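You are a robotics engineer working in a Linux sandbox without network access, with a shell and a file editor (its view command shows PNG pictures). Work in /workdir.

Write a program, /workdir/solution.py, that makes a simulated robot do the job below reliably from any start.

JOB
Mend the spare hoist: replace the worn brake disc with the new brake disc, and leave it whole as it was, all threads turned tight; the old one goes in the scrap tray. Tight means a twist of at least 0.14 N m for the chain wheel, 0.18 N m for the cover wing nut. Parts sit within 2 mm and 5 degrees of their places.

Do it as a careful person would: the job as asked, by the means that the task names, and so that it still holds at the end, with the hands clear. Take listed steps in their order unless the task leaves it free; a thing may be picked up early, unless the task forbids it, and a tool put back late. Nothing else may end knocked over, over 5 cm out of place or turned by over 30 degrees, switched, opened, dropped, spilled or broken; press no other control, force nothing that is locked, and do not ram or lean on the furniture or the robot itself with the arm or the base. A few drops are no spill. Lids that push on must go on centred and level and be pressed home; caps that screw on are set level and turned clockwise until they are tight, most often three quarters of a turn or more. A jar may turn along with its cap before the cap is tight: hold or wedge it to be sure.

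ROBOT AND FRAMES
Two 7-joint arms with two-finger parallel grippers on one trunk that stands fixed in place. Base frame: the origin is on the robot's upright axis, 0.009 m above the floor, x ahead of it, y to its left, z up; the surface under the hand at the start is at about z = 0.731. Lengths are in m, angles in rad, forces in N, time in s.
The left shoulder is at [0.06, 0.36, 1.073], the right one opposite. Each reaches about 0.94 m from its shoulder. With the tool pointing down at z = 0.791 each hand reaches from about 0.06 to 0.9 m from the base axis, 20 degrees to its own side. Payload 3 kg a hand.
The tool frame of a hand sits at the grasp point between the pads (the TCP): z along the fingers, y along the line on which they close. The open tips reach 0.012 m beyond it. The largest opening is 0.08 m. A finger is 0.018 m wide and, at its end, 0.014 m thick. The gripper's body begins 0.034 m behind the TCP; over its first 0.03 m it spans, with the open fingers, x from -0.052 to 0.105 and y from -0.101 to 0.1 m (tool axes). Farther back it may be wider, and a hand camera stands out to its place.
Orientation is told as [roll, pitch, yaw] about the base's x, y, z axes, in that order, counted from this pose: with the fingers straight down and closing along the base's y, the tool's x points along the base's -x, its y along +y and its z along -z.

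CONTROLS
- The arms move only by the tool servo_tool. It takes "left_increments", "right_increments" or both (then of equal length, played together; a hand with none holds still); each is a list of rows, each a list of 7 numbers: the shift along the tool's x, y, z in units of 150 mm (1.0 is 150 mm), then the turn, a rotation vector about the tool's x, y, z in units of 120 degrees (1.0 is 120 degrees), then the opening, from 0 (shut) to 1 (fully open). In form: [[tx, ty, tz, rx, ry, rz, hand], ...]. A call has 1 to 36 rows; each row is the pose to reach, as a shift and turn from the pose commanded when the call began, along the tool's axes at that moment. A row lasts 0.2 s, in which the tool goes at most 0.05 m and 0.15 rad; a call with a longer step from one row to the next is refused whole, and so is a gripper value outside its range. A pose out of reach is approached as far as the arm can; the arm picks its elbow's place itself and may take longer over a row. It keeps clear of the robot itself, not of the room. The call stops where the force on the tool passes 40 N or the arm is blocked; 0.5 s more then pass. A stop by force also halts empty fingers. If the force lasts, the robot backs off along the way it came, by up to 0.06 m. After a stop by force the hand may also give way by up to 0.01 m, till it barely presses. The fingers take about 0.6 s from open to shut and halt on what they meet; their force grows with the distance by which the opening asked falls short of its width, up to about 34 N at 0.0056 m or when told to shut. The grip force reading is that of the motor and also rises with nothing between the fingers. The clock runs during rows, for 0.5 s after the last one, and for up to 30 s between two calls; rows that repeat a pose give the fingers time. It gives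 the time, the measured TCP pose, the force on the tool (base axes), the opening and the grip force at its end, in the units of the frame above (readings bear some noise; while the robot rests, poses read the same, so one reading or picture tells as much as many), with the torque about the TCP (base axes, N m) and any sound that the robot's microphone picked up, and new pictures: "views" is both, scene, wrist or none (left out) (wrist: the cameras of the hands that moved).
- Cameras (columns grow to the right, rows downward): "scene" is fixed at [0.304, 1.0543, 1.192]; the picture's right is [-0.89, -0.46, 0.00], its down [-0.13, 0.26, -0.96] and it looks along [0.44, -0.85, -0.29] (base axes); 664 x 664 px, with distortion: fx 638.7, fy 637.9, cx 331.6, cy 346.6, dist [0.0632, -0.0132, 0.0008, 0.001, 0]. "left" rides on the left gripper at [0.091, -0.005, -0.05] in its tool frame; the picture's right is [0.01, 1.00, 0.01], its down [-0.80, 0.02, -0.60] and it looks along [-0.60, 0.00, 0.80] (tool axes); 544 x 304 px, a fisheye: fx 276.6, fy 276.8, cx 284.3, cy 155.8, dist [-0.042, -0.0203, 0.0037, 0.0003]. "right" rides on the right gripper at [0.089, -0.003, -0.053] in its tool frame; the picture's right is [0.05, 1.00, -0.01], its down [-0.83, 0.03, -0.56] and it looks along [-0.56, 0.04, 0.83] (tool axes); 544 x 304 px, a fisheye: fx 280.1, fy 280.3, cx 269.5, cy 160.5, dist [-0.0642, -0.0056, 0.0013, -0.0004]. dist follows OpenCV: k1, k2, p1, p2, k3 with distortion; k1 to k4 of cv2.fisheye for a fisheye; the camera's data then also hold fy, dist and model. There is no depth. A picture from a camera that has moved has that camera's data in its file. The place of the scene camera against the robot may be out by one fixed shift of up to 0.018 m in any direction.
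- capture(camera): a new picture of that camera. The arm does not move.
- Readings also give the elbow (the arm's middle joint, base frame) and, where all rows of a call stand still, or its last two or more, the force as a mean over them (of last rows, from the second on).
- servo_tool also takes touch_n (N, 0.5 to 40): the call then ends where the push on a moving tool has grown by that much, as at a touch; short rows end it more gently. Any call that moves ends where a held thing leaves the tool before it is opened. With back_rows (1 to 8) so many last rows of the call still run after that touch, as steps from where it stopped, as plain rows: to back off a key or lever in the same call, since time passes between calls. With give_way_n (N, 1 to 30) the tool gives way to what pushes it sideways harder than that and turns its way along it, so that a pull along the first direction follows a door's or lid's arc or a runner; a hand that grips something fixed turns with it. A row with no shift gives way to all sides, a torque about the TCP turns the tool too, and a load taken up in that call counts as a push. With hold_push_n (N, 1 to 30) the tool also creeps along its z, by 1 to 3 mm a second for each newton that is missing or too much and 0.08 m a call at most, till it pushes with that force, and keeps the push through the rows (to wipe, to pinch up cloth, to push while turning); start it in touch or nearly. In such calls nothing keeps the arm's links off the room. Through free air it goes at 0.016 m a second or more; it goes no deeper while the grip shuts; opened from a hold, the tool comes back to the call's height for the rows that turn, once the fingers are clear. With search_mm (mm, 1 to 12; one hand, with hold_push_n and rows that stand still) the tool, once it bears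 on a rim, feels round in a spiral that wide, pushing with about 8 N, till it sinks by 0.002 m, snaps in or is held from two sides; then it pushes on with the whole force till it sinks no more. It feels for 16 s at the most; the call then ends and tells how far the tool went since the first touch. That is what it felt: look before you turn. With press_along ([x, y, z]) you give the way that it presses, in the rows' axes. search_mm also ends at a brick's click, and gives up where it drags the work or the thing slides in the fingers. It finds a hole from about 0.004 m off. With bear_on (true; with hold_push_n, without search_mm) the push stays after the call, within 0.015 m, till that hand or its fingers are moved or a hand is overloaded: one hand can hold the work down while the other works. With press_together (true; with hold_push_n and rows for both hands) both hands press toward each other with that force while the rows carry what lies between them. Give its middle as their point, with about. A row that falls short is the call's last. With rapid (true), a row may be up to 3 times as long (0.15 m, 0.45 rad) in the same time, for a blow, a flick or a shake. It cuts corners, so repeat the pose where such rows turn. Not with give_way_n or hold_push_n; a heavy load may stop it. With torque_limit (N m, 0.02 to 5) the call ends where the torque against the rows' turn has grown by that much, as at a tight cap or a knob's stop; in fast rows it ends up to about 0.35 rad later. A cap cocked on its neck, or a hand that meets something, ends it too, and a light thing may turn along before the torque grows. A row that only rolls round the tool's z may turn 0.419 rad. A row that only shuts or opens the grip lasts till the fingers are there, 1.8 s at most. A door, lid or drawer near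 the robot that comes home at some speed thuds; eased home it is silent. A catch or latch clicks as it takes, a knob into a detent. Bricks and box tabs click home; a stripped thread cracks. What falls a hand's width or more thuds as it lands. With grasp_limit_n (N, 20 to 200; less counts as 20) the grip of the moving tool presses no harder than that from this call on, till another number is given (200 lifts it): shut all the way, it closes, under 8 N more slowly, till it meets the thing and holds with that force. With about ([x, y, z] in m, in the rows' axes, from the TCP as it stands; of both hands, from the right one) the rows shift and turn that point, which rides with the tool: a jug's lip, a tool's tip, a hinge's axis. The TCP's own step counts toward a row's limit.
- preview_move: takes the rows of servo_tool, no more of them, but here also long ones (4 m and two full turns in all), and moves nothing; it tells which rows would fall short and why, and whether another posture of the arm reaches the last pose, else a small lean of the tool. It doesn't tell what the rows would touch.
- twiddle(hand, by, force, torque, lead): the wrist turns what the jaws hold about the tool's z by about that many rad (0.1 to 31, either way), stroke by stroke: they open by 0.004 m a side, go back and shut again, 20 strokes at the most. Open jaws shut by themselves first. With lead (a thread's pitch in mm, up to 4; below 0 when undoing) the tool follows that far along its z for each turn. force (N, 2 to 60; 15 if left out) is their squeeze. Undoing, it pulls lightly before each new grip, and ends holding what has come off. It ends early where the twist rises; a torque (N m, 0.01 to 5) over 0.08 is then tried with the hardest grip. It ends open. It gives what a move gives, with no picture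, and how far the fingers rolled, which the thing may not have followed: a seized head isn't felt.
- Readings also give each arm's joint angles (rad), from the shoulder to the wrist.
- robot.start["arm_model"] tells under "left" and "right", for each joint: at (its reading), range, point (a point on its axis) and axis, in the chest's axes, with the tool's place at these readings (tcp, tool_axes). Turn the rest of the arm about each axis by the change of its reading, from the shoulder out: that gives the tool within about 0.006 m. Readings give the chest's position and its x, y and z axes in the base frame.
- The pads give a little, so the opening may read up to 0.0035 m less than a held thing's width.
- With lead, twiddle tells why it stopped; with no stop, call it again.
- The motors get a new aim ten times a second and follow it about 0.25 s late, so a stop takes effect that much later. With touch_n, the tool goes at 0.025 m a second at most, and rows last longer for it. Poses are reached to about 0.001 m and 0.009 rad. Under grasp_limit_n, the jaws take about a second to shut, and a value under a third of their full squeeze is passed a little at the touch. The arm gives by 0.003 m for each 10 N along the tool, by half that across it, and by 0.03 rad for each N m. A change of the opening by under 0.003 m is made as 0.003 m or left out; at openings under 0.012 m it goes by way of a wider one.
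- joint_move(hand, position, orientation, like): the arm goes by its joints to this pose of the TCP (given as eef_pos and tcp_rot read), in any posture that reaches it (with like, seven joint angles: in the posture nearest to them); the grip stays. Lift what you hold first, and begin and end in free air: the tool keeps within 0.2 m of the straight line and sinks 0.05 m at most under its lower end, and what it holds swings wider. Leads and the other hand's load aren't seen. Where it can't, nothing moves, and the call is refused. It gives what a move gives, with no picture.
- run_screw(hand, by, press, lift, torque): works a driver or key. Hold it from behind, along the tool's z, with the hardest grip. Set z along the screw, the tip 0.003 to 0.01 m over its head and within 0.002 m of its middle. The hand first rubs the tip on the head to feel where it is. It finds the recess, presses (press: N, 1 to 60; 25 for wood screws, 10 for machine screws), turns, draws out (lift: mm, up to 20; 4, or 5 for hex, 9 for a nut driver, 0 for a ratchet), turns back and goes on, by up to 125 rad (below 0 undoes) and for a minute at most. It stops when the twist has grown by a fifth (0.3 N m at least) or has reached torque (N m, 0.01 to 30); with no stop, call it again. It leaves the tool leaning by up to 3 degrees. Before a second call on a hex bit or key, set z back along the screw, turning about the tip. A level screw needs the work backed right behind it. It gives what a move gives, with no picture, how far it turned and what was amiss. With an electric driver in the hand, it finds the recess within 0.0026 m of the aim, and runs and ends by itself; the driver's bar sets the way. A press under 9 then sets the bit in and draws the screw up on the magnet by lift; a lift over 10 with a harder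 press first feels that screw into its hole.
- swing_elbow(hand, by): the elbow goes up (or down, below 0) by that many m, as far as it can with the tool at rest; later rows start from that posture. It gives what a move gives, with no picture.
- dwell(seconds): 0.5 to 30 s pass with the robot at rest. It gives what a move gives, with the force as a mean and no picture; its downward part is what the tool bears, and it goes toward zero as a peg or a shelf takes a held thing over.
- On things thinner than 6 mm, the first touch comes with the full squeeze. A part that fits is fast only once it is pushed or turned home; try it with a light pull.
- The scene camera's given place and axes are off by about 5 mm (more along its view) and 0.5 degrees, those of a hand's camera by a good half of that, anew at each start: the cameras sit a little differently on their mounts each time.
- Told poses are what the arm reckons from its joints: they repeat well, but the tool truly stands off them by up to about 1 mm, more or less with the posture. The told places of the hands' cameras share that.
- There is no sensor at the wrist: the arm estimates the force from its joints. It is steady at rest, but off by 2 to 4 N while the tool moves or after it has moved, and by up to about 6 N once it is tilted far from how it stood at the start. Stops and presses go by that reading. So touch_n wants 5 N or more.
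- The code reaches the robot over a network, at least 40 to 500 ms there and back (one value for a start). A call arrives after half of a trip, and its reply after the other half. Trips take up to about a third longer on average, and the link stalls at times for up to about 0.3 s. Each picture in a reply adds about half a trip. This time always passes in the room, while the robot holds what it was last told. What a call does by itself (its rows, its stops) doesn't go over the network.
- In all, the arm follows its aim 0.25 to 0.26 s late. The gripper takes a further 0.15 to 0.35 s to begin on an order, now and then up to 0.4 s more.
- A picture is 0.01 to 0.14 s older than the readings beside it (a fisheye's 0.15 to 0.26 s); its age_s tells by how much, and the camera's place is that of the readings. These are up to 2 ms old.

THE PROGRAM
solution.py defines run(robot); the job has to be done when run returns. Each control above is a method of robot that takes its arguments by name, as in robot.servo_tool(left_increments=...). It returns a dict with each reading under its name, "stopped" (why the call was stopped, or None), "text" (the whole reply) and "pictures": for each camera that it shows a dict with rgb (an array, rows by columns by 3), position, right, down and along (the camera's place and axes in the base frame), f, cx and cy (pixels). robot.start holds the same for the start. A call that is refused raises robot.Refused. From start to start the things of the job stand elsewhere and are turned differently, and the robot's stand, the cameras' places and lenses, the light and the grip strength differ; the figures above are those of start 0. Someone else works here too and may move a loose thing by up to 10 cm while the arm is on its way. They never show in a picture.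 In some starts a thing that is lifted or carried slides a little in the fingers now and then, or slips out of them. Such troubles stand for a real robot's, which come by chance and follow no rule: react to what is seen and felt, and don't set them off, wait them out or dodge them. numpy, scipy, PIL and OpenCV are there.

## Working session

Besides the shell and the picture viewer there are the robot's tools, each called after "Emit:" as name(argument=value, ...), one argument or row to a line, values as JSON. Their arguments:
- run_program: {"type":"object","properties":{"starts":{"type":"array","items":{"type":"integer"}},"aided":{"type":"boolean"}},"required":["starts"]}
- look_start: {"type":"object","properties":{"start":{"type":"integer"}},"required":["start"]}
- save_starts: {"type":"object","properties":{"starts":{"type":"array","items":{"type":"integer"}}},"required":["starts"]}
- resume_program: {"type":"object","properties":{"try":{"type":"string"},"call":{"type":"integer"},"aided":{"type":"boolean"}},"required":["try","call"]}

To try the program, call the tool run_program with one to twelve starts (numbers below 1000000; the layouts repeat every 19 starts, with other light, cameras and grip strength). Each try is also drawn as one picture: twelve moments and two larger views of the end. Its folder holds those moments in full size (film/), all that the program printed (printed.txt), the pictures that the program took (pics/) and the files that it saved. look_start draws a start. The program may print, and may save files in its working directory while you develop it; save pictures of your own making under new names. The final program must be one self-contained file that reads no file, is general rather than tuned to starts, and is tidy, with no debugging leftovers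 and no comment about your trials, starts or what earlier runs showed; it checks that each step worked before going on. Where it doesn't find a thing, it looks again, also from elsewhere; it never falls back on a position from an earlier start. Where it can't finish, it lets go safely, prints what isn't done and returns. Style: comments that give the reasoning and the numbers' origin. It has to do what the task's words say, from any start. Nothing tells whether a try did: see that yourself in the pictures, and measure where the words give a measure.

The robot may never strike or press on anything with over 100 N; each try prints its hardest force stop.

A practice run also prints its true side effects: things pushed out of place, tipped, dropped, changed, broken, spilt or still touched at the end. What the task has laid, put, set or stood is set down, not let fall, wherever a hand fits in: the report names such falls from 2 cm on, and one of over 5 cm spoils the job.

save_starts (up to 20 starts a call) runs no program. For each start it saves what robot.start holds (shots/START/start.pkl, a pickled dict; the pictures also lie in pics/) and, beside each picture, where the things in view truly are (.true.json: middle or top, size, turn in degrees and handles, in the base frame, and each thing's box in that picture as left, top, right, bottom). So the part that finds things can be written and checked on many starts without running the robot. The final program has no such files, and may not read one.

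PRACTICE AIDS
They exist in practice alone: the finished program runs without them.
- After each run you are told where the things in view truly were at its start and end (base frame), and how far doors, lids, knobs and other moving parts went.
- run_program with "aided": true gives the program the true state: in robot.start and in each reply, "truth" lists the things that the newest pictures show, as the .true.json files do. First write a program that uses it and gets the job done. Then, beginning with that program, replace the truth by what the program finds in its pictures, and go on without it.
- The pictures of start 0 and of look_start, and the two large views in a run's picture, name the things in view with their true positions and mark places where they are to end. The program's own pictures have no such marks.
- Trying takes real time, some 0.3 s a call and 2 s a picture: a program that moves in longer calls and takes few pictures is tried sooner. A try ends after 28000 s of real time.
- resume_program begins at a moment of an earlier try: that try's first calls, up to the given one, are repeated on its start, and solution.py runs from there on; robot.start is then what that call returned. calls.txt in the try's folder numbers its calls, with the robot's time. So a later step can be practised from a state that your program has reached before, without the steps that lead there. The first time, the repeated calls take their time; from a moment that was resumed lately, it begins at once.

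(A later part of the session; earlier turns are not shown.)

Emit:
run_program(
  starts=[1,2,3,4,5,9,12,14],
  aided=true,
)

```text
start 1: the program ran to its end; ended at 364 s after 157 calls; force stops 0; side effects: hoist cover is still touched; picture: runs/020_start1/film.png
truly, at the start (base frame, m): bronze backing ring middle [0.733, 0.042, 0.828], turned -93.0 degrees; ratchet middle [0.733, 0.042, 0.835], turned -93.0 degrees; new brake disc middle [0.585, 0.236, 0.762], turned -125.0 degrees; hoist cover middle [0.733, 0.042, 0.876], turned -93.0 degrees; chain wheel middle [0.733, 0.042, 0.861], turned -93.0 degrees; cover wing nut middle [0.736, 0.103, 0.881], turned 163.0 degrees; cover wing nut middle [0.729, -0.02, 0.879], turned -93.0 degrees; hoist scrap top [0.671, -0.317, 0.745], turned -48.0 degrees; scrap tray middle [0.671, -0.317, 0.755], turned -48.0 degrees; disc rest middle [0.585, 0.236, 0.75], turned -123.0 degrees
truly, at the end (base frame, m): bronze backing ring middle [0.733, 0.042, 0.828], turned -93.0 degrees; ratchet middle [0.733, 0.042, 0.835], turned -93.0 degrees; new brake disc middle [0.585, 0.236, 0.762], turned -125.0 degrees; hoist cover middle [0.733, 0.043, 0.88], turned -159.0 degrees; chain wheel middle [0.733, 0.042, 0.861], turned -93.0 degrees; cover wing nut middle [0.473, -0.038, 0.75], turned 19.0 degrees; cover wing nut middle [0.454, 0.051, 0.75], turned -20.0 degrees; hoist scrap top [0.671, -0.317, 0.745], turned -48.0 degrees; disc rest middle [0.585, 0.236, 0.75], turned -123.0 degrees; hoist leaflet middle [0.969, 0.222, 0.878], turned -86.0 degrees; scrap tray middle [0.671, -0.317, 0.755], turned -48.0 degrees
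Trouble('the fingers did not close on the shaft cap')

start 2: the program ran to its end; ended at 1038 s after 418 calls; force stops 0; side effects: none; picture: runs/020_start2/film.png
truly, at the start (base frame, m): bronze backing ring middle [0.704, 0.059, 0.82], turned -89.0 degrees; ratchet middle [0.704, 0.059, 0.827], turned -89.0 degrees; new brake disc middle [0.734, 0.224, 0.752], turned -74.0 degrees; hoist cover middle [0.704, 0.059, 0.869], turned -89.0 degrees; chain wheel middle [0.704, 0.059, 0.854], turned -89.0 degrees; cover wing nut middle [0.703, 0.121, 0.873], turned -95.0 degrees; cover wing nut middle [0.705, -0.003, 0.873], turned -41.0 degrees; worn brake disc middle [0.704, 0.059, 0.834], turned -89.0 degrees; hoist scrap top [0.594, -0.226, 0.737], turned -107.0 degrees; scrap tray middle [0.594, -0.226, 0.748], turned -107.0 degrees
truly, at the end (base frame, m): bronze backing ring middle [0.704, 0.059, 0.82], turned -89.0 degrees; ratchet middle [0.704, 0.059, 0.827], turned -89.0 degrees; new brake disc middle [0.703, 0.059, 0.834], turned -34.0 degrees; hoist cover middle [0.704, 0.06, 0.869], turned -89.0 degrees; chain wheel middle [0.704, 0.059, 0.854], turned 79.0 degrees; cover wing nut middle [0.703, 0.121, 0.872], turned 12.0 degrees; cover wing nut middle [0.705, -0.003, 0.872], turned 135.0 degrees; worn brake disc middle [0.597, -0.226, 0.74], turned -105.0 degrees; hoist scrap top [0.595, -0.226, 0.737], turned -107.0 degrees
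done

start 3: the program ran to its end; ended at 72 s after 38 calls; force stops 0; side effects: none; picture: runs/020_start3/film.png
truly, at the start (base frame, m): bronze backing ring middle [0.727, -0.095, 0.829], turned -94.0 degrees; ratchet middle [0.727, -0.095, 0.836], turned -94.0 degrees; new brake disc middle [0.703, 0.089, 0.761], turned 80.0 degrees; hoist cover middle [0.727, -0.095, 0.877], turned -94.0 degrees; chain wheel middle [0.727, -0.095, 0.863], turned -94.0 degrees; cover wing nut middle [0.731, -0.034, 0.883], turned 132.0 degrees; cover wing nut middle [0.722, -0.157, 0.881], turned -94.0 degrees; worn brake disc middle [0.727, -0.095, 0.843], turned -94.0 degrees; hoist scrap top [0.85, -0.327, 0.747], turned -98.0 degrees; disc rest middle [0.703, 0.089, 0.751], turned -100.0 degrees
truly, at the end (base frame, m): bronze backing ring middle [0.727, -0.095, 0.829], turned -94.0 degrees; ratchet middle [0.727, -0.095, 0.836], turned -94.0 degrees; new brake disc middle [0.703, 0.089, 0.761], turned 80.0 degrees; hoist cover middle [0.727, -0.095, 0.877], turned -94.0 degrees; chain wheel middle [0.727, -0.095, 0.863], turned -94.0 degrees; cover wing nut middle [0.731, -0.034, 0.883], turned 132.0 degrees; cover wing nut middle [0.722, -0.157, 0.881], turned -94.0 degrees; worn brake disc middle [0.727, -0.095, 0.843], turned -94.0 degrees; hoist scrap top [0.85, -0.327, 0.747], turned -98.0 degrees; disc rest middle [0.703, 0.089, 0.751], turned -100.0 degrees; scrap tray middle [0.85, -0.327, 0.757], turned -98.0 degrees
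TypeError("'NoneType' object is not subscriptable")

start 4: the program ran to its end; ended at 432 s after 163 calls; force stops 0; side effects: hoist cover is still touched; picture: runs/020_start4/film.png
truly, at the start (base frame, m): bronze backing ring middle [0.761, 0.042, 0.827], turned -83.0 degrees; ratchet middle [0.761, 0.042, 0.834], turned -83.0 degrees; new brake disc middle [0.618, 0.25, 0.76], turned 134.0 degrees; hoist cover middle [0.761, 0.042, 0.875], turned -83.0 degrees; chain wheel middle [0.761, 0.042, 0.861], turned -83.0 degrees; cover wing nut middle [0.754, 0.104, 0.879], turned -83.0 degrees; cover wing nut middle [0.768, -0.02, 0.88], turned 26.0 degrees; worn brake disc middle [0.761, 0.042, 0.841], turned -83.0 degrees; hoist scrap top [0.698, -0.167, 0.743], turned -127.0 degrees; disc rest middle [0.619, 0.255, 0.748], turned -60.0 degrees; scrap tray middle [0.698, -0.167, 0.753], turned -127.0 degrees
truly, at the end (base frame, m): bronze backing ring middle [0.761, 0.042, 0.827], turned -83.0 degrees; ratchet middle [0.761, 0.042, 0.834], turned -83.0 degrees; new brake disc middle [0.618, 0.25, 0.76], turned 134.0 degrees; hoist cover middle [0.761, 0.043, 0.879], turned -159.0 degrees; chain wheel middle [0.761, 0.042, 0.861], turned -83.0 degrees; cover wing nut middle [0.491, 0.092, 0.749], turned 17.0 degrees; cover wing nut middle [0.451, 0.012, 0.749], turned -21.0 degrees; worn brake disc middle [0.761, 0.042, 0.841], turned -83.0 degrees; hoist scrap top [0.698, -0.167, 0.743], turned -127.0 degrees; scrap tray middle [0.698, -0.167, 0.753], turned -127.0 degrees; disc rest middle [0.619, 0.255, 0.748], turned -60.0 degrees; hoist leaflet middle [0.988, 0.256, 0.882], turned -68.0 degrees
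Trouble('the fingers did not close on the shaft cap')

start 5: the program ran to its end; ended at 392 s after 179 calls; force stops 0; side effects: hoist cover is still touched; picture: runs/020_start5/film.png
truly, at the start (base frame, m): bronze backing ring middle [0.747, -0.075, 0.829], turned -96.0 degrees; ratchet middle [0.747, -0.075, 0.836], turned -96.0 degrees; new brake disc middle [0.848, 0.182, 0.76], turned 49.0 degrees; hoist cover middle [0.747, -0.075, 0.877], turned -96.0 degrees; chain wheel middle [0.747, -0.075, 0.862], turned -96.0 degrees; cover wing nut middle [0.753, -0.013, 0.88], turned -96.0 degrees; cover wing nut middle [0.74, -0.136, 0.88], turned -96.0 degrees; hoist scrap top [0.795, -0.31, 0.746], turned -94.0 degrees
truly, at the end (base frame, m): bronze backing ring middle [0.747, -0.075, 0.829], turned -96.0 degrees; ratchet middle [0.747, -0.075, 0.836], turned -96.0 degrees; new brake disc middle [0.848, 0.182, 0.76], turned 49.0 degrees; hoist cover middle [0.746, -0.076, 0.881], turned -21.0 degrees; chain wheel middle [0.747, -0.075, 0.862], turned -96.0 degrees; cover wing nut middle [0.579, 0.035, 0.751], turned 164.0 degrees; cover wing nut middle [0.578, -0.276, 0.751], turned 161.0 degrees; hoist scrap top [0.795, -0.31, 0.746], turned -94.0 degrees; scrap tray middle [0.795, -0.31, 0.756], turned -94.0 degrees; disc rest middle [0.849, 0.18, 0.75], turned -106.0 degrees; hoist leaflet middle [1.065, 0.049, 0.87], turned -115.0 degrees
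Trouble('the fingers did not close on the shaft cap')

start 9: the program ran to its end; ended at 639 s after 278 calls; force stops 0; side effects: none; picture: runs/020_start9/film.png
truly, at the start (base frame, m): bronze backing ring middle [0.692, 0.134, 0.819], turned -89.0 degrees; ratchet middle [0.692, 0.134, 0.826], turned -89.0 degrees; new brake disc middle [0.567, 0.267, 0.751], turned 71.0 degrees; hoist cover middle [0.692, 0.134, 0.867], turned -89.0 degrees; chain wheel middle [0.692, 0.134, 0.852], turned -89.0 degrees; cover wing nut middle [0.69, 0.196, 0.87], turned -89.0 degrees; cover wing nut middle [0.693, 0.072, 0.871], turned 9.0 degrees; hoist scrap top [0.626, -0.168, 0.735], turned -67.0 degrees; disc rest middle [0.568, 0.263, 0.74], turned -123.0 degrees; scrap tray middle [0.626, -0.168, 0.745], turned -67.0 degrees
truly, at the end (base frame, m): bronze backing ring middle [0.692, 0.134, 0.819], turned -89.0 degrees; ratchet middle [0.692, 0.134, 0.826], turned -89.0 degrees; hoist cover middle [0.395, 0.333, 0.752], turned -92.0 degrees; chain wheel middle [0.692, 0.134, 0.852], turned 78.0 degrees; shaft cap middle [0.692, 0.134, 0.876], turned -90.0 degrees; cover wing nut middle [0.473, -0.036, 0.74], turned 22.0 degrees; cover wing nut middle [0.412, 0.034, 0.74], turned 20.0 degrees; worn brake disc middle [0.625, -0.167, 0.738], turned -90.0 degrees; hoist scrap top [0.626, -0.168, 0.735], turned -67.0 degrees; disc rest middle [0.568, 0.263, 0.74], turned -123.0 degrees
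Dropped('a part slipped out of the left hand')

start 12: the program ran to its end; ended at 382 s after 167 calls; force stops 0; side effects: hoist cover is still touched; picture: runs/020_start12/film.png
truly, at the start (base frame, m): bronze backing ring middle [0.764, 0.063, 0.833], turned -96.0 degrees; ratchet middle [0.764, 0.063, 0.84], turned -96.0 degrees; new brake disc middle [0.625, 0.246, 0.765], turned 81.0 degrees; hoist cover middle [0.764, 0.063, 0.881], turned -96.0 degrees; chain wheel middle [0.764, 0.063, 0.866], turned -96.0 degrees; cover wing nut middle [0.771, 0.124, 0.884], turned -96.0 degrees; cover wing nut middle [0.758, 0.002, 0.884], turned -96.0 degrees; worn brake disc middle [0.764, 0.063, 0.847], turned -96.0 degrees; hoist scrap top [0.642, -0.199, 0.75], turned -147.0 degrees; scrap tray middle [0.642, -0.199, 0.76], turned -147.0 degrees; disc rest middle [0.627, 0.247, 0.754], turned -111.0 degrees
truly, at the end (base frame, m): bronze backing ring middle [0.764, 0.063, 0.833], turned -96.0 degrees; ratchet middle [0.764, 0.063, 0.84], turned -96.0 degrees; new brake disc middle [0.625, 0.246, 0.765], turned 81.0 degrees; hoist cover middle [0.764, 0.062, 0.885], turned -158.0 degrees; chain wheel middle [0.764, 0.063, 0.866], turned -96.0 degrees; cover wing nut middle [0.492, 0.092, 0.755], turned -156.0 degrees; cover wing nut middle [0.455, -0.107, 0.755], turned 158.0 degrees; worn brake disc middle [0.764, 0.063, 0.847], turned -96.0 degrees; hoist scrap top [0.642, -0.199, 0.75], turned -147.0 degrees; disc rest middle [0.627, 0.247, 0.754], turned -111.0 degrees; scrap tray middle [0.642, -0.199, 0.76], turned -147.0 degrees; hoist leaflet middle [0.994, 0.407, 0.889], turned -95.0 degrees
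Trouble('the fingers did not close on the shaft cap')

start 14: the program ran to its end; ended at 570 s after 206 calls; force stops 1, the hardest at 98 N; side effects: none; picture: runs/020_start14/film.png
truly, at the start (base frame, m): bronze backing ring middle [0.728, 0.088, 0.839], turned -97.0 degrees; ratchet middle [0.728, 0.088, 0.847], turned -97.0 degrees; new brake disc middle [0.798, 0.233, 0.767], turned -127.0 degrees; hoist cover middle [0.728, 0.088, 0.891], turned -97.0 degrees; chain wheel middle [0.728, 0.088, 0.875], turned -97.0 degrees; cover wing nut middle [0.735, 0.154, 0.895], turned -133.0 degrees; cover wing nut middle [0.72, 0.023, 0.897], turned -38.0 degrees; worn brake disc middle [0.728, 0.088, 0.854], turned -97.0 degrees; hoist scrap top [0.757, -0.297, 0.751], turned -143.0 degrees; disc rest middle [0.803, 0.235, 0.755], turned -106.0 degrees
truly, at the end (base frame, m): bronze backing ring middle [0.728, 0.088, 0.839], turned -97.0 degrees; ratchet middle [0.728, 0.088, 0.847], turned -97.0 degrees; new brake disc middle [0.798, 0.233, 0.767], turned -127.0 degrees; hoist cover middle [0.418, 0.038, 0.769], turned -96.0 degrees; chain wheel middle [0.558, 0.088, 0.764], turned 51.0 degrees; shaft cap middle [0.558, -0.021, 0.754], turned -96.0 degrees; cover wing nut middle [0.559, 0.199, 0.757], turned 179.0 degrees; cover wing nut middle [0.558, 0.287, 0.757], turned -159.0 degrees; worn brake disc middle [0.757, -0.297, 0.754], turned -90.0 degrees; hoist scrap top [0.757, -0.297, 0.751], turned -143.0 degrees; disc rest middle [0.803, 0.235, 0.755], turned -106.0 degrees; hoist leaflet middle [1.055, 0.21, 0.877], turned -96.0 degrees
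Trouble('the left hand met something on its way')
```

```bash
cd /workdir; cat > dev/lg.sh <<'EOF'
#!/bin/bash
# lg.sh run from to
awk -v a=$2 -v b=$3 '$1!="##"{t=$1} t>=a && t<=b' /workdir/runs/$1/log.txt | grep -v '^  ' | sed 's/it sank and bears.*the comm/SANK/; s/, /,/g' | cut -c1-${4:-230}
EOF
chmod +x dev/lg.sh; dev/lg.sh 020_start1 325 365; echo; dev/lg.sh 020_start9 618 640; echo; dev/lg.sh 020_start14 550 571
```

```text
326 R set_down/go p=[0.4532,0.0519,0.7967] r=[0.002,0.0,2.771] F=[0.7,0.6,0.2] Tz=-0.11 w=0.0286/0   
332 R reach_round/travel/retire/go p=[0.3802,-0.4807,1.0992] r=[0.0,0.003,0.003] F=[1.3,3.7,2.0] Tz=-0.09 w=0.0286/0   
336 L pull_off/reach_round/travel/go p=[0.7338,0.043,0.9173] r=[-0.003,0.004,-0.051] F=[-1.3,-0.6,-0.5] Tz=0.19 w=0.0615/0   
337 L pull_off/reach_round/travel/go p=[0.7331,0.0423,0.9176] r=[0.004,-0.004,-0.051] F=[-1.2,-0.1,-0.1] Tz=0.19 w=0.0615/0   
339 L pull_off/reach_round/go p=[0.7329,0.0418,0.8879] r=[0.004,-0.002,-0.051] F=[-2.3,0.2,0.4] Tz=0.25 w=0.0615/0   
341 L pull_off/shut p=[0.7331,0.0418,0.8882] r=[0.002,0.002,-0.05] F=[-2.6,-0.7,0.2] Tz=-0.04 w=0.0473/42   
346 L pull_off/go p=[0.7333,0.0421,0.9572] r=[-0.002,0.004,-0.051] F=[-0.9,-0.1,-2.8] Tz=0.00 w=0.0473/42   [('cover',0.733,0.042,0.923,-93.0,0)]
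346 L pull_off/shut p=[0.7333,0.0421,0.9571] r=[-0.002,0.004,-0.051] F=[-0.6,-0.4,-2.7] Tz=0.00 w=0.0473/42   
350 L set_down/travel/go p=[0.4528,-0.1881,0.7939] r=[0.0,0.002,-0.058] F=[-1.6,0.6,-0.3] Tz=0.10 w=0.0473/42   [('cover',0.453,-0.188,0.76,-94.0,0)]
354 L set_down/touch p=[0.4532,-0.1877,0.7747] r=[0.0,0.002,-0.049] F=[-1.6,-2.1,0.9] Tz=0.15 w=0.0473/42 TOUCH  [('cover',0.453,-0.188,0.741,-93.0,0)]
355 L set_down/touch p=[0.4532,-0.1878,0.7746] r=[0.0,0.002,-0.049] F=[-1.2,-1.4,0.2] Tz=0.09 w=0.0473/42 TOUCH  
357 L set_down/go p=[0.4531,-0.1875,0.8138] r=[0.0,0.002,-0.049] F=[-1.7,-0.2,-1.0] Tz=0.01 w=0.0614/0   [('cover',0.453,-0.181,0.78,-93.0,1)]
361 L pull_off/reach_round/travel/go p=[0.7326,0.0419,0.9228] r=[0.004,-0.002,-1.204] F=[-2.3,-0.6,0.0] Tz=0.05 w=0.0473/42   [('cover',0.733,0.042,0.889,-159.0,1)]
363 L pull_off/reach_round/go p=[0.7329,0.0425,0.8921] r=[0.004,0.0,-1.206] F=[-1.5,-1.2,1.0] Tz=0.06 w=0.0473/42   [('cover',0.733,0.043,0.859,-159.0,1)]
364 L pull_off/shut p=[0.7329,0.0425,0.8922] r=[0.004,-0.002,-1.206] F=[-1.4,-1.1,1.0] Tz=0.06 w=0.0473/42   
## Traceback (most recent call last):

618 L fit_cap/go p=[0.692,0.134,0.9056] r=[0.0,-0.001,-1.197] F=[2.4,0.7,-1.4] Tz=-0.10 w=0.0/26   
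620 L fit_cap/touch p=[0.6909,0.134,0.8964] r=[0.0,0.0,-1.197] F=[0.2,-1.1,1.8] Tz=-0.13 w=0.0/26 TOUCH  
621 L fit_cap/touch p=[0.6923,0.1338,0.8965] r=[0.0,-0.001,-1.197] F=[1.0,0.2,1.2] Tz=-0.16 w=0.0/27 TOUCH  
622 L fit_cap p=[0.6924,0.1338,0.8964] r=[0.0,-0.001,-1.197] F=[0.1,0.5,6.5] Tz=-0.17 w=0.0/27   
624 L fit_cap p=[0.6925,0.1339,0.8962] r=[0.0,-0.003,-1.197] F=[-2.7,0.9,12.4] Tz=-0.17 w=0.0/27   
625 L fit_cap p=[0.692,0.1338,0.8952] r=[0.002,-0.003,-1.197] F=[-4.9,1.9,16.5] Tz=-0.15 w=0.0/26  ['heard: snap'] [('cap',0.692,0.134,0.869,-90.0,0)]
626 L fit_cap/go p=[0.6915,0.134,0.9479] r=[0.0,-0.001,-1.197] F=[1.9,0.1,0.6] Tz=-0.15 w=0.0/26   
630 L fetch/locate/travel/go p=[0.3821,0.345,0.8246] r=[0.002,0.0,-1.202] F=[1.8,1.4,1.7] Tz=-0.12 w=0.0799/0   
634 L fetch/reach_round/travel/go p=[0.3816,0.3446,0.7953] r=[0.002,-0.002,0.014] F=[1.6,0.9,0.0] Tz=-0.11 w=0.0619/0   
636 L fit_cover/fetch/reach_round/go p=[0.3813,0.3442,0.7649] r=[0.002,-0.002,0.012] F=[1.6,0.6,0.2] Tz=-0.01 w=0.0619/0   
638 L fit_cover/fetch/shut p=[0.3812,0.3441,0.7649] r=[0.0,-0.002,0.023] F=[3.8,-0.7,0.3] Tz=-0.01 w=0.0478/34   
639 L fit_cover/slip_on/travel/go p=[0.3812,0.3448,0.8252] r=[0.0,0.001,0.016] F=[1.6,-0.4,-1.7] Tz=-0.15 w=0.0/2 the held thing left the tool; the commanded pose is now the   [('cover',0.395,0.333,0.731,-92.0,0)]
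## Traceback (most recent call last):

552 R scrap_worn_disc/go p=[0.7593,-0.2969,0.9729] r=[-0.002,0.384,-3.141] F=[-1.8,1.4,2.7] Tz=0.09 w=0.0614/0   [('worn',0.757,-0.297,0.751,-90.0,0)]
555 R scrap_worn_disc/locate_tray/travel/go p=[0.717,-0.2962,0.9072] r=[0.006,0.578,-3.142] F=[-2.0,2.8,3.2] Tz=-0.08 w=0.0614/0   
563 R locate/travel/retire/go p=[0.3803,-0.4801,1.1003] r=[0.0,0.002,-0.005] F=[-1.6,3.3,2.7] Tz=0.07 w=0.0614/0   
570 L locate_disc/locate/travel/go p=[0.7975,0.2323,0.8738] r=[0.005,0.573,2.737] F=[0.1,-1.9,-2.9] Tz=0.22 w=0.0797/0 the force on the tool passed its limit at 98 N (the readings  [('rest',0.803,0.235,0.747,-106.0,0)]
## Traceback (most recent call last):
```

View /workdir/runs/020_start14/film.png

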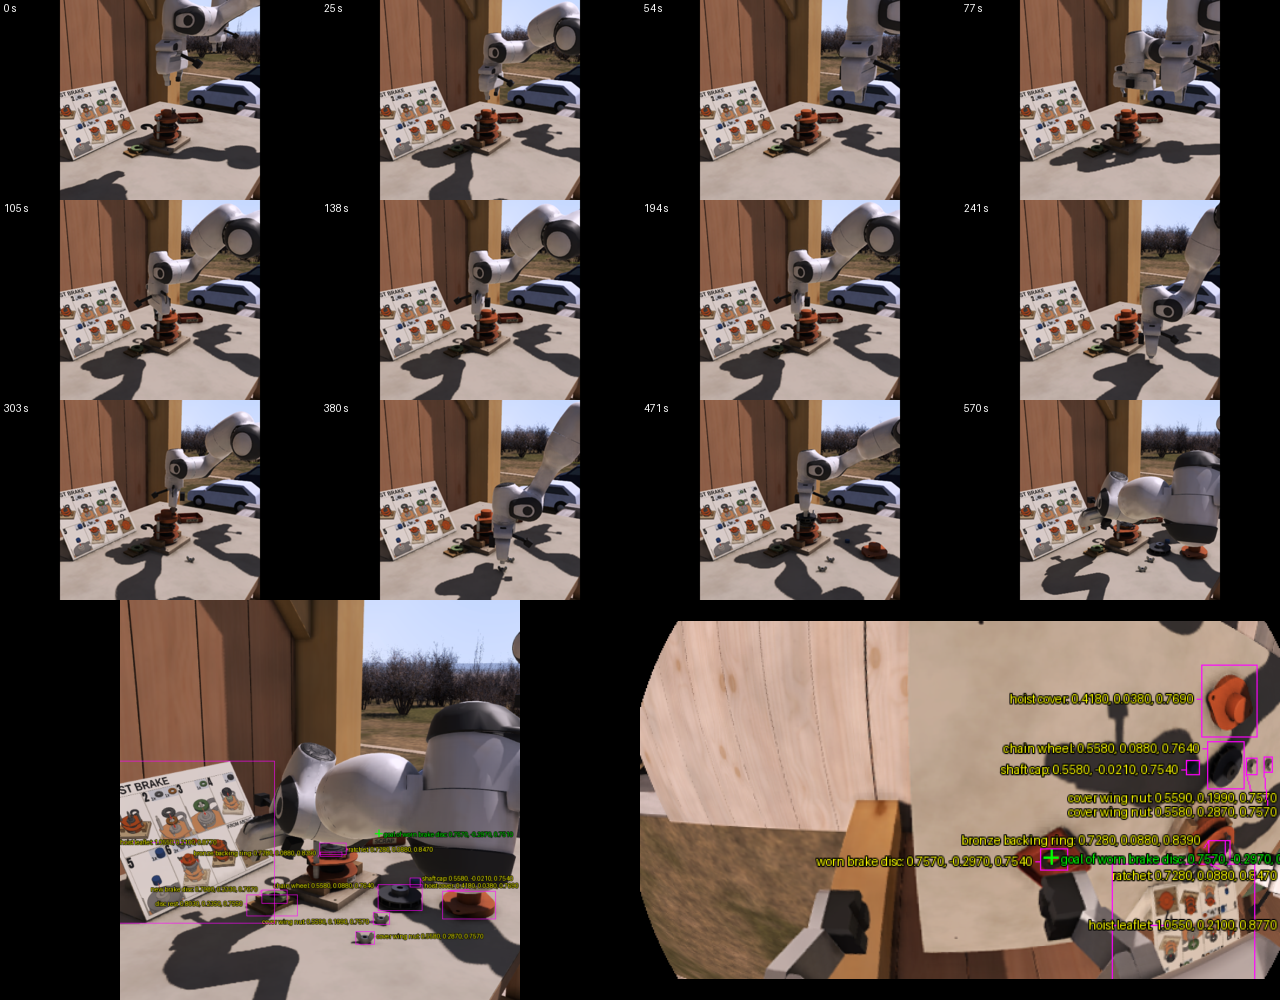

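```bash
cd /workdir && ls && wc -l src/* dev/* && cat src/a_head.py src/c_arm.py src/d_kinds.py
```

```text
dev
log.txt
pics
runs
shots
solution.py
src
start0
truth.py
   30 src/a_head.py
  107 src/b_vision.py
  128 src/c_arm.py
   26 src/d_kinds.py
  318 src/e_job.py
   60 dev/aided.py
   57 dev/base.py
   19 dev/cam0.py
   11 dev/dbg.py
   26 dev/e1.py
    3 dev/lg.sh
   27 dev/log.py
   12 dev/m1.py
   16 dev/mont.py
   22 dev/t1.py
   24 dev/v0.py
  886 total
"""Replace the worn brake disc of the spare hoist."""

from dataclasses import dataclass

import cv2
import numpy as np
from scipy.optimize import least_squares
from scipy.spatial import ConvexHull
from scipy.spatial.transform import Rotation

UP = np.array([0.0, 0.0, 1.0])


class Trouble(Exception):
    """A step did not work."""


class Dropped(Trouble):
    """The held part left the fingers."""


def about_z(angle):
    return Rotation.from_euler("z", angle).as_matrix()


def nearest(angle, target, period=2 * np.pi):
    """The angle, give or take whole periods, that lies closest to `target`."""
    return target + (angle - target + period / 2) % period - period / 2




# --------------------------------------------------------------------------
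# The arms
# --------------------------------------------------------------------------

DOWN = np.diag([-1.0, 1.0, -1.0])  # The tool's axes with the fingers straight down.
ROW_UNITS = np.r_[[0.15] * 3, [np.radians(120)] * 3, 0.08]
TIP = 0.0128  # How far the shut fingertips reach beyond the TCP.


def attitude(yaw, lean):
    """The tool's axes, turned by `yaw` and leaning so that the camera's side rises."""
    return about_z(yaw) @ DOWN @ Rotation.from_euler("y", lean).as_matrix()


class Arm:
    """One arm. A pose is [x, y, z, yaw, lean, opening], with the yaw not wrapped.

    Rows count from the commanded pose, which the robot does not tell, and the
    measured one is up to 0.5 mm off it by friction. So the commanded pose is
    kept here by reckoning (`aim`) and only drawn toward the readings.
    """

    def __init__(self, robot, side):
        self.robot, self.side = robot, side
        self.sign = 1 if side == "left" else -1
        self.shoulder = np.array([0.06, 0.36 * self.sign])
        self.middle_yaw = -1.2 * self.sign  # The wrist can roll half a turn either way from here.
        self.read(robot.start)
        closing, fingers = self.axes[:, 1], self.axes[:, 2]
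        yaw = nearest(np.arctan2(-closing[0], closing[1]), self.middle_yaw)
        self.aim = np.r_[self.position, yaw, np.arctan2(self.axes[2, 0], -fingers[2]), min(self.width, 0.08)]
        self.aim_axes = self.axes
        self.plan = []
        self.idle_twists = []

    def read(self, reply):
        self.reply = reply
        self.position, turn, self.force, self.torque, self.width = (
            np.array(reply[f"{self.side}_{name}"])
            for name in ("eef_pos", "tcp_rot", "force", "ft_torque", "grip_width"))
        self.axes = Rotation.from_euler("xyz", turn).as_matrix() @ DOWN

    @property
    def yaw(self):
        return nearest(np.arctan2(-self.axes[0, 1], self.axes[1, 1]), self.aim[3])

    def then(self, at=None, z=None, yaw=None, lean=None, opening=None, step=0.04, turn=0.14, rest=0):
        """Add a straight leg to the plan, in rows of at most `step` and `turn`, and `rest` still rows."""
        start = self.plan[-1] if self.plan else self.aim
        goal = start.copy()
        if at is not None:
            goal[:len(at)] = at
        for index, value in enumerate((z, yaw, lean, opening), 2):
            if value is not None:
                goal[index] = value
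        change = goal - start
        rows = int(np.ceil(max(np.linalg.norm(change[:3]) / step, np.hypot(*change[3:5]) / turn, 1)))
        self.plan += [np.r_[start[:5] + change[:5] * min(row / rows, 1), goal[5]]
                      for row in range(1, rows + rest + 1)]
        return self

    def play(self, **options):
        """Carry out the plan; False if it was stopped."""
        plan, self.plan = np.array(self.plan), []
        while len(plan):
            poses, plan = plan[:36], plan[36:]
            self.read(self.robot.servo_tool(**{f"{self.side}_increments": self.rows(poses)}, **options))
            if self.reply["stopped"]:
                self.take_stop(poses)
                return False
            self.aim, self.aim_axes = poses[-1].copy(), attitude(*poses[-1, 3:5])
        return True

    def rows(self, poses):
        rows, turn = [], np.zeros(3)
        for pose in poses:
            last, turn = turn, Rotation.from_matrix(self.aim_axes.T @ attitude(*pose[3:5])).as_rotvec()
            if turn @ last < -1:  # Past half a turn the rotation vector flips; carry it on instead.
                turn *= 1 - 2 * np.pi / np.linalg.norm(turn)
            shift = self.aim_axes.T @ (pose - self.aim)[:3]
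            rows.append((np.r_[shift, turn, pose[5]] / ROW_UNITS).tolist())
        return rows

    def take_stop(self, poses):
        """After a stop the robot aims at the point of the way where the tool got to."""
        moving = np.ptp(np.vstack([self.aim, poses])[:, :4], axis=0) > 1e-5
        misses = [np.linalg.norm(pose[:3] - self.position) + 0.1 * np.linalg.norm(attitude(*pose[3:5]) - self.axes)
                  for pose in poses]
        self.aim = poses[np.argmin(misses)].copy()
        self.aim[:4] = np.where(moving, np.r_[self.position, self.yaw], self.aim[:4])
        self.aim_axes = attitude(*self.aim[3:5])
        if "row's line" not in self.reply["stopped"]:
            self.trim(1.0)
        if "left the tool" in self.reply["stopped"]:
            raise Dropped(f"a part slipped out of the {self.side} hand")

    def trim(self, share):
        """Draw the reckoned aim toward the measured pose."""
        self.aim[:3] += share * (self.position - self.aim[:3])
        miss = Rotation.from_matrix(self.aim_axes.T @ self.axes).as_rotvec()
        self.aim_axes = self.aim_axes @ Rotation.from_rotvec(share * miss).as_matrix()

    def go(self, **options):
        """Carry out a plan that ends in free air, and see to it that the tool gets there."""
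        goal = self.plan[-1]
        for _ in range(4):
            if not self.then(goal, rest=1).play(**options):
                raise Trouble(f"the {self.side} hand met something on its way")
            arrived = np.linalg.norm(self.position - goal[:3]) < 0.0015
            self.trim(0.4 if arrived else 0.9)
            if arrived:
                self.idle_twists.append(self.torque[2])
                return
        raise Trouble(f"the {self.side} hand cannot reach {goal[:3].round(3)}")

    def touch(self, lowest):
        """Feel downward; the TCP's height at the touch, or None if nothing is met above `lowest`.

        The force estimate is noisy, so a stop only counts once it repeats.
        """
        last = np.inf
        while not self.then(z=lowest - 0.004, step=0.002).play(touch_n=5.5):  # The arm gives 4 mm for that force.
            if last - self.position[2] < 0.0007:
                return self.position[2]
            last = self.position[2]
        return None


@dataclass
class Kind:
    name: str
    height: float
    seat: float
    width: float
    tips: float = 0.0
    play: float = 0.014
    period: float = 0.01
    across: float = 0.0
    room: float = 0.09
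    entry: float = 0.0
    pitch: float = 0.0
    half_turns: int = 0
    pull: float = 0.0
    hop: float = 0.0

STUD = 0.0635
NUT = Kind("wing nut", 0.0188, -0.0272, 0.0154, tips=0.003, period=np.pi, entry=0.0085, pitch=0.00125, half_turns=15, pull=0.0035, hop=0.02)
COVER = Kind("cover", 0.0435, -0.0435, 0.049, tips=0.022, period=2*np.pi, across=np.pi/2, room=0.15)
CAP = Kind("shaft cap", 0.0145, -0.0195, 0.022, tips=0.002, entry=0.001)
WHEEL = Kind("chain wheel", 0.0343, -0.054, 0.036, tips=0.025, period=np.pi/6, room=0.11, entry=0.011, pitch=0.006, half_turns=4, pull=0.0065, hop=0.004)
WORN_DISC = Kind("worn disc", 0.006, -0.060, 0.0527, play=0.007)
NEW_DISC = Kind("new disc", 0.006, -0.060, 0.0527, play=0.007)
```

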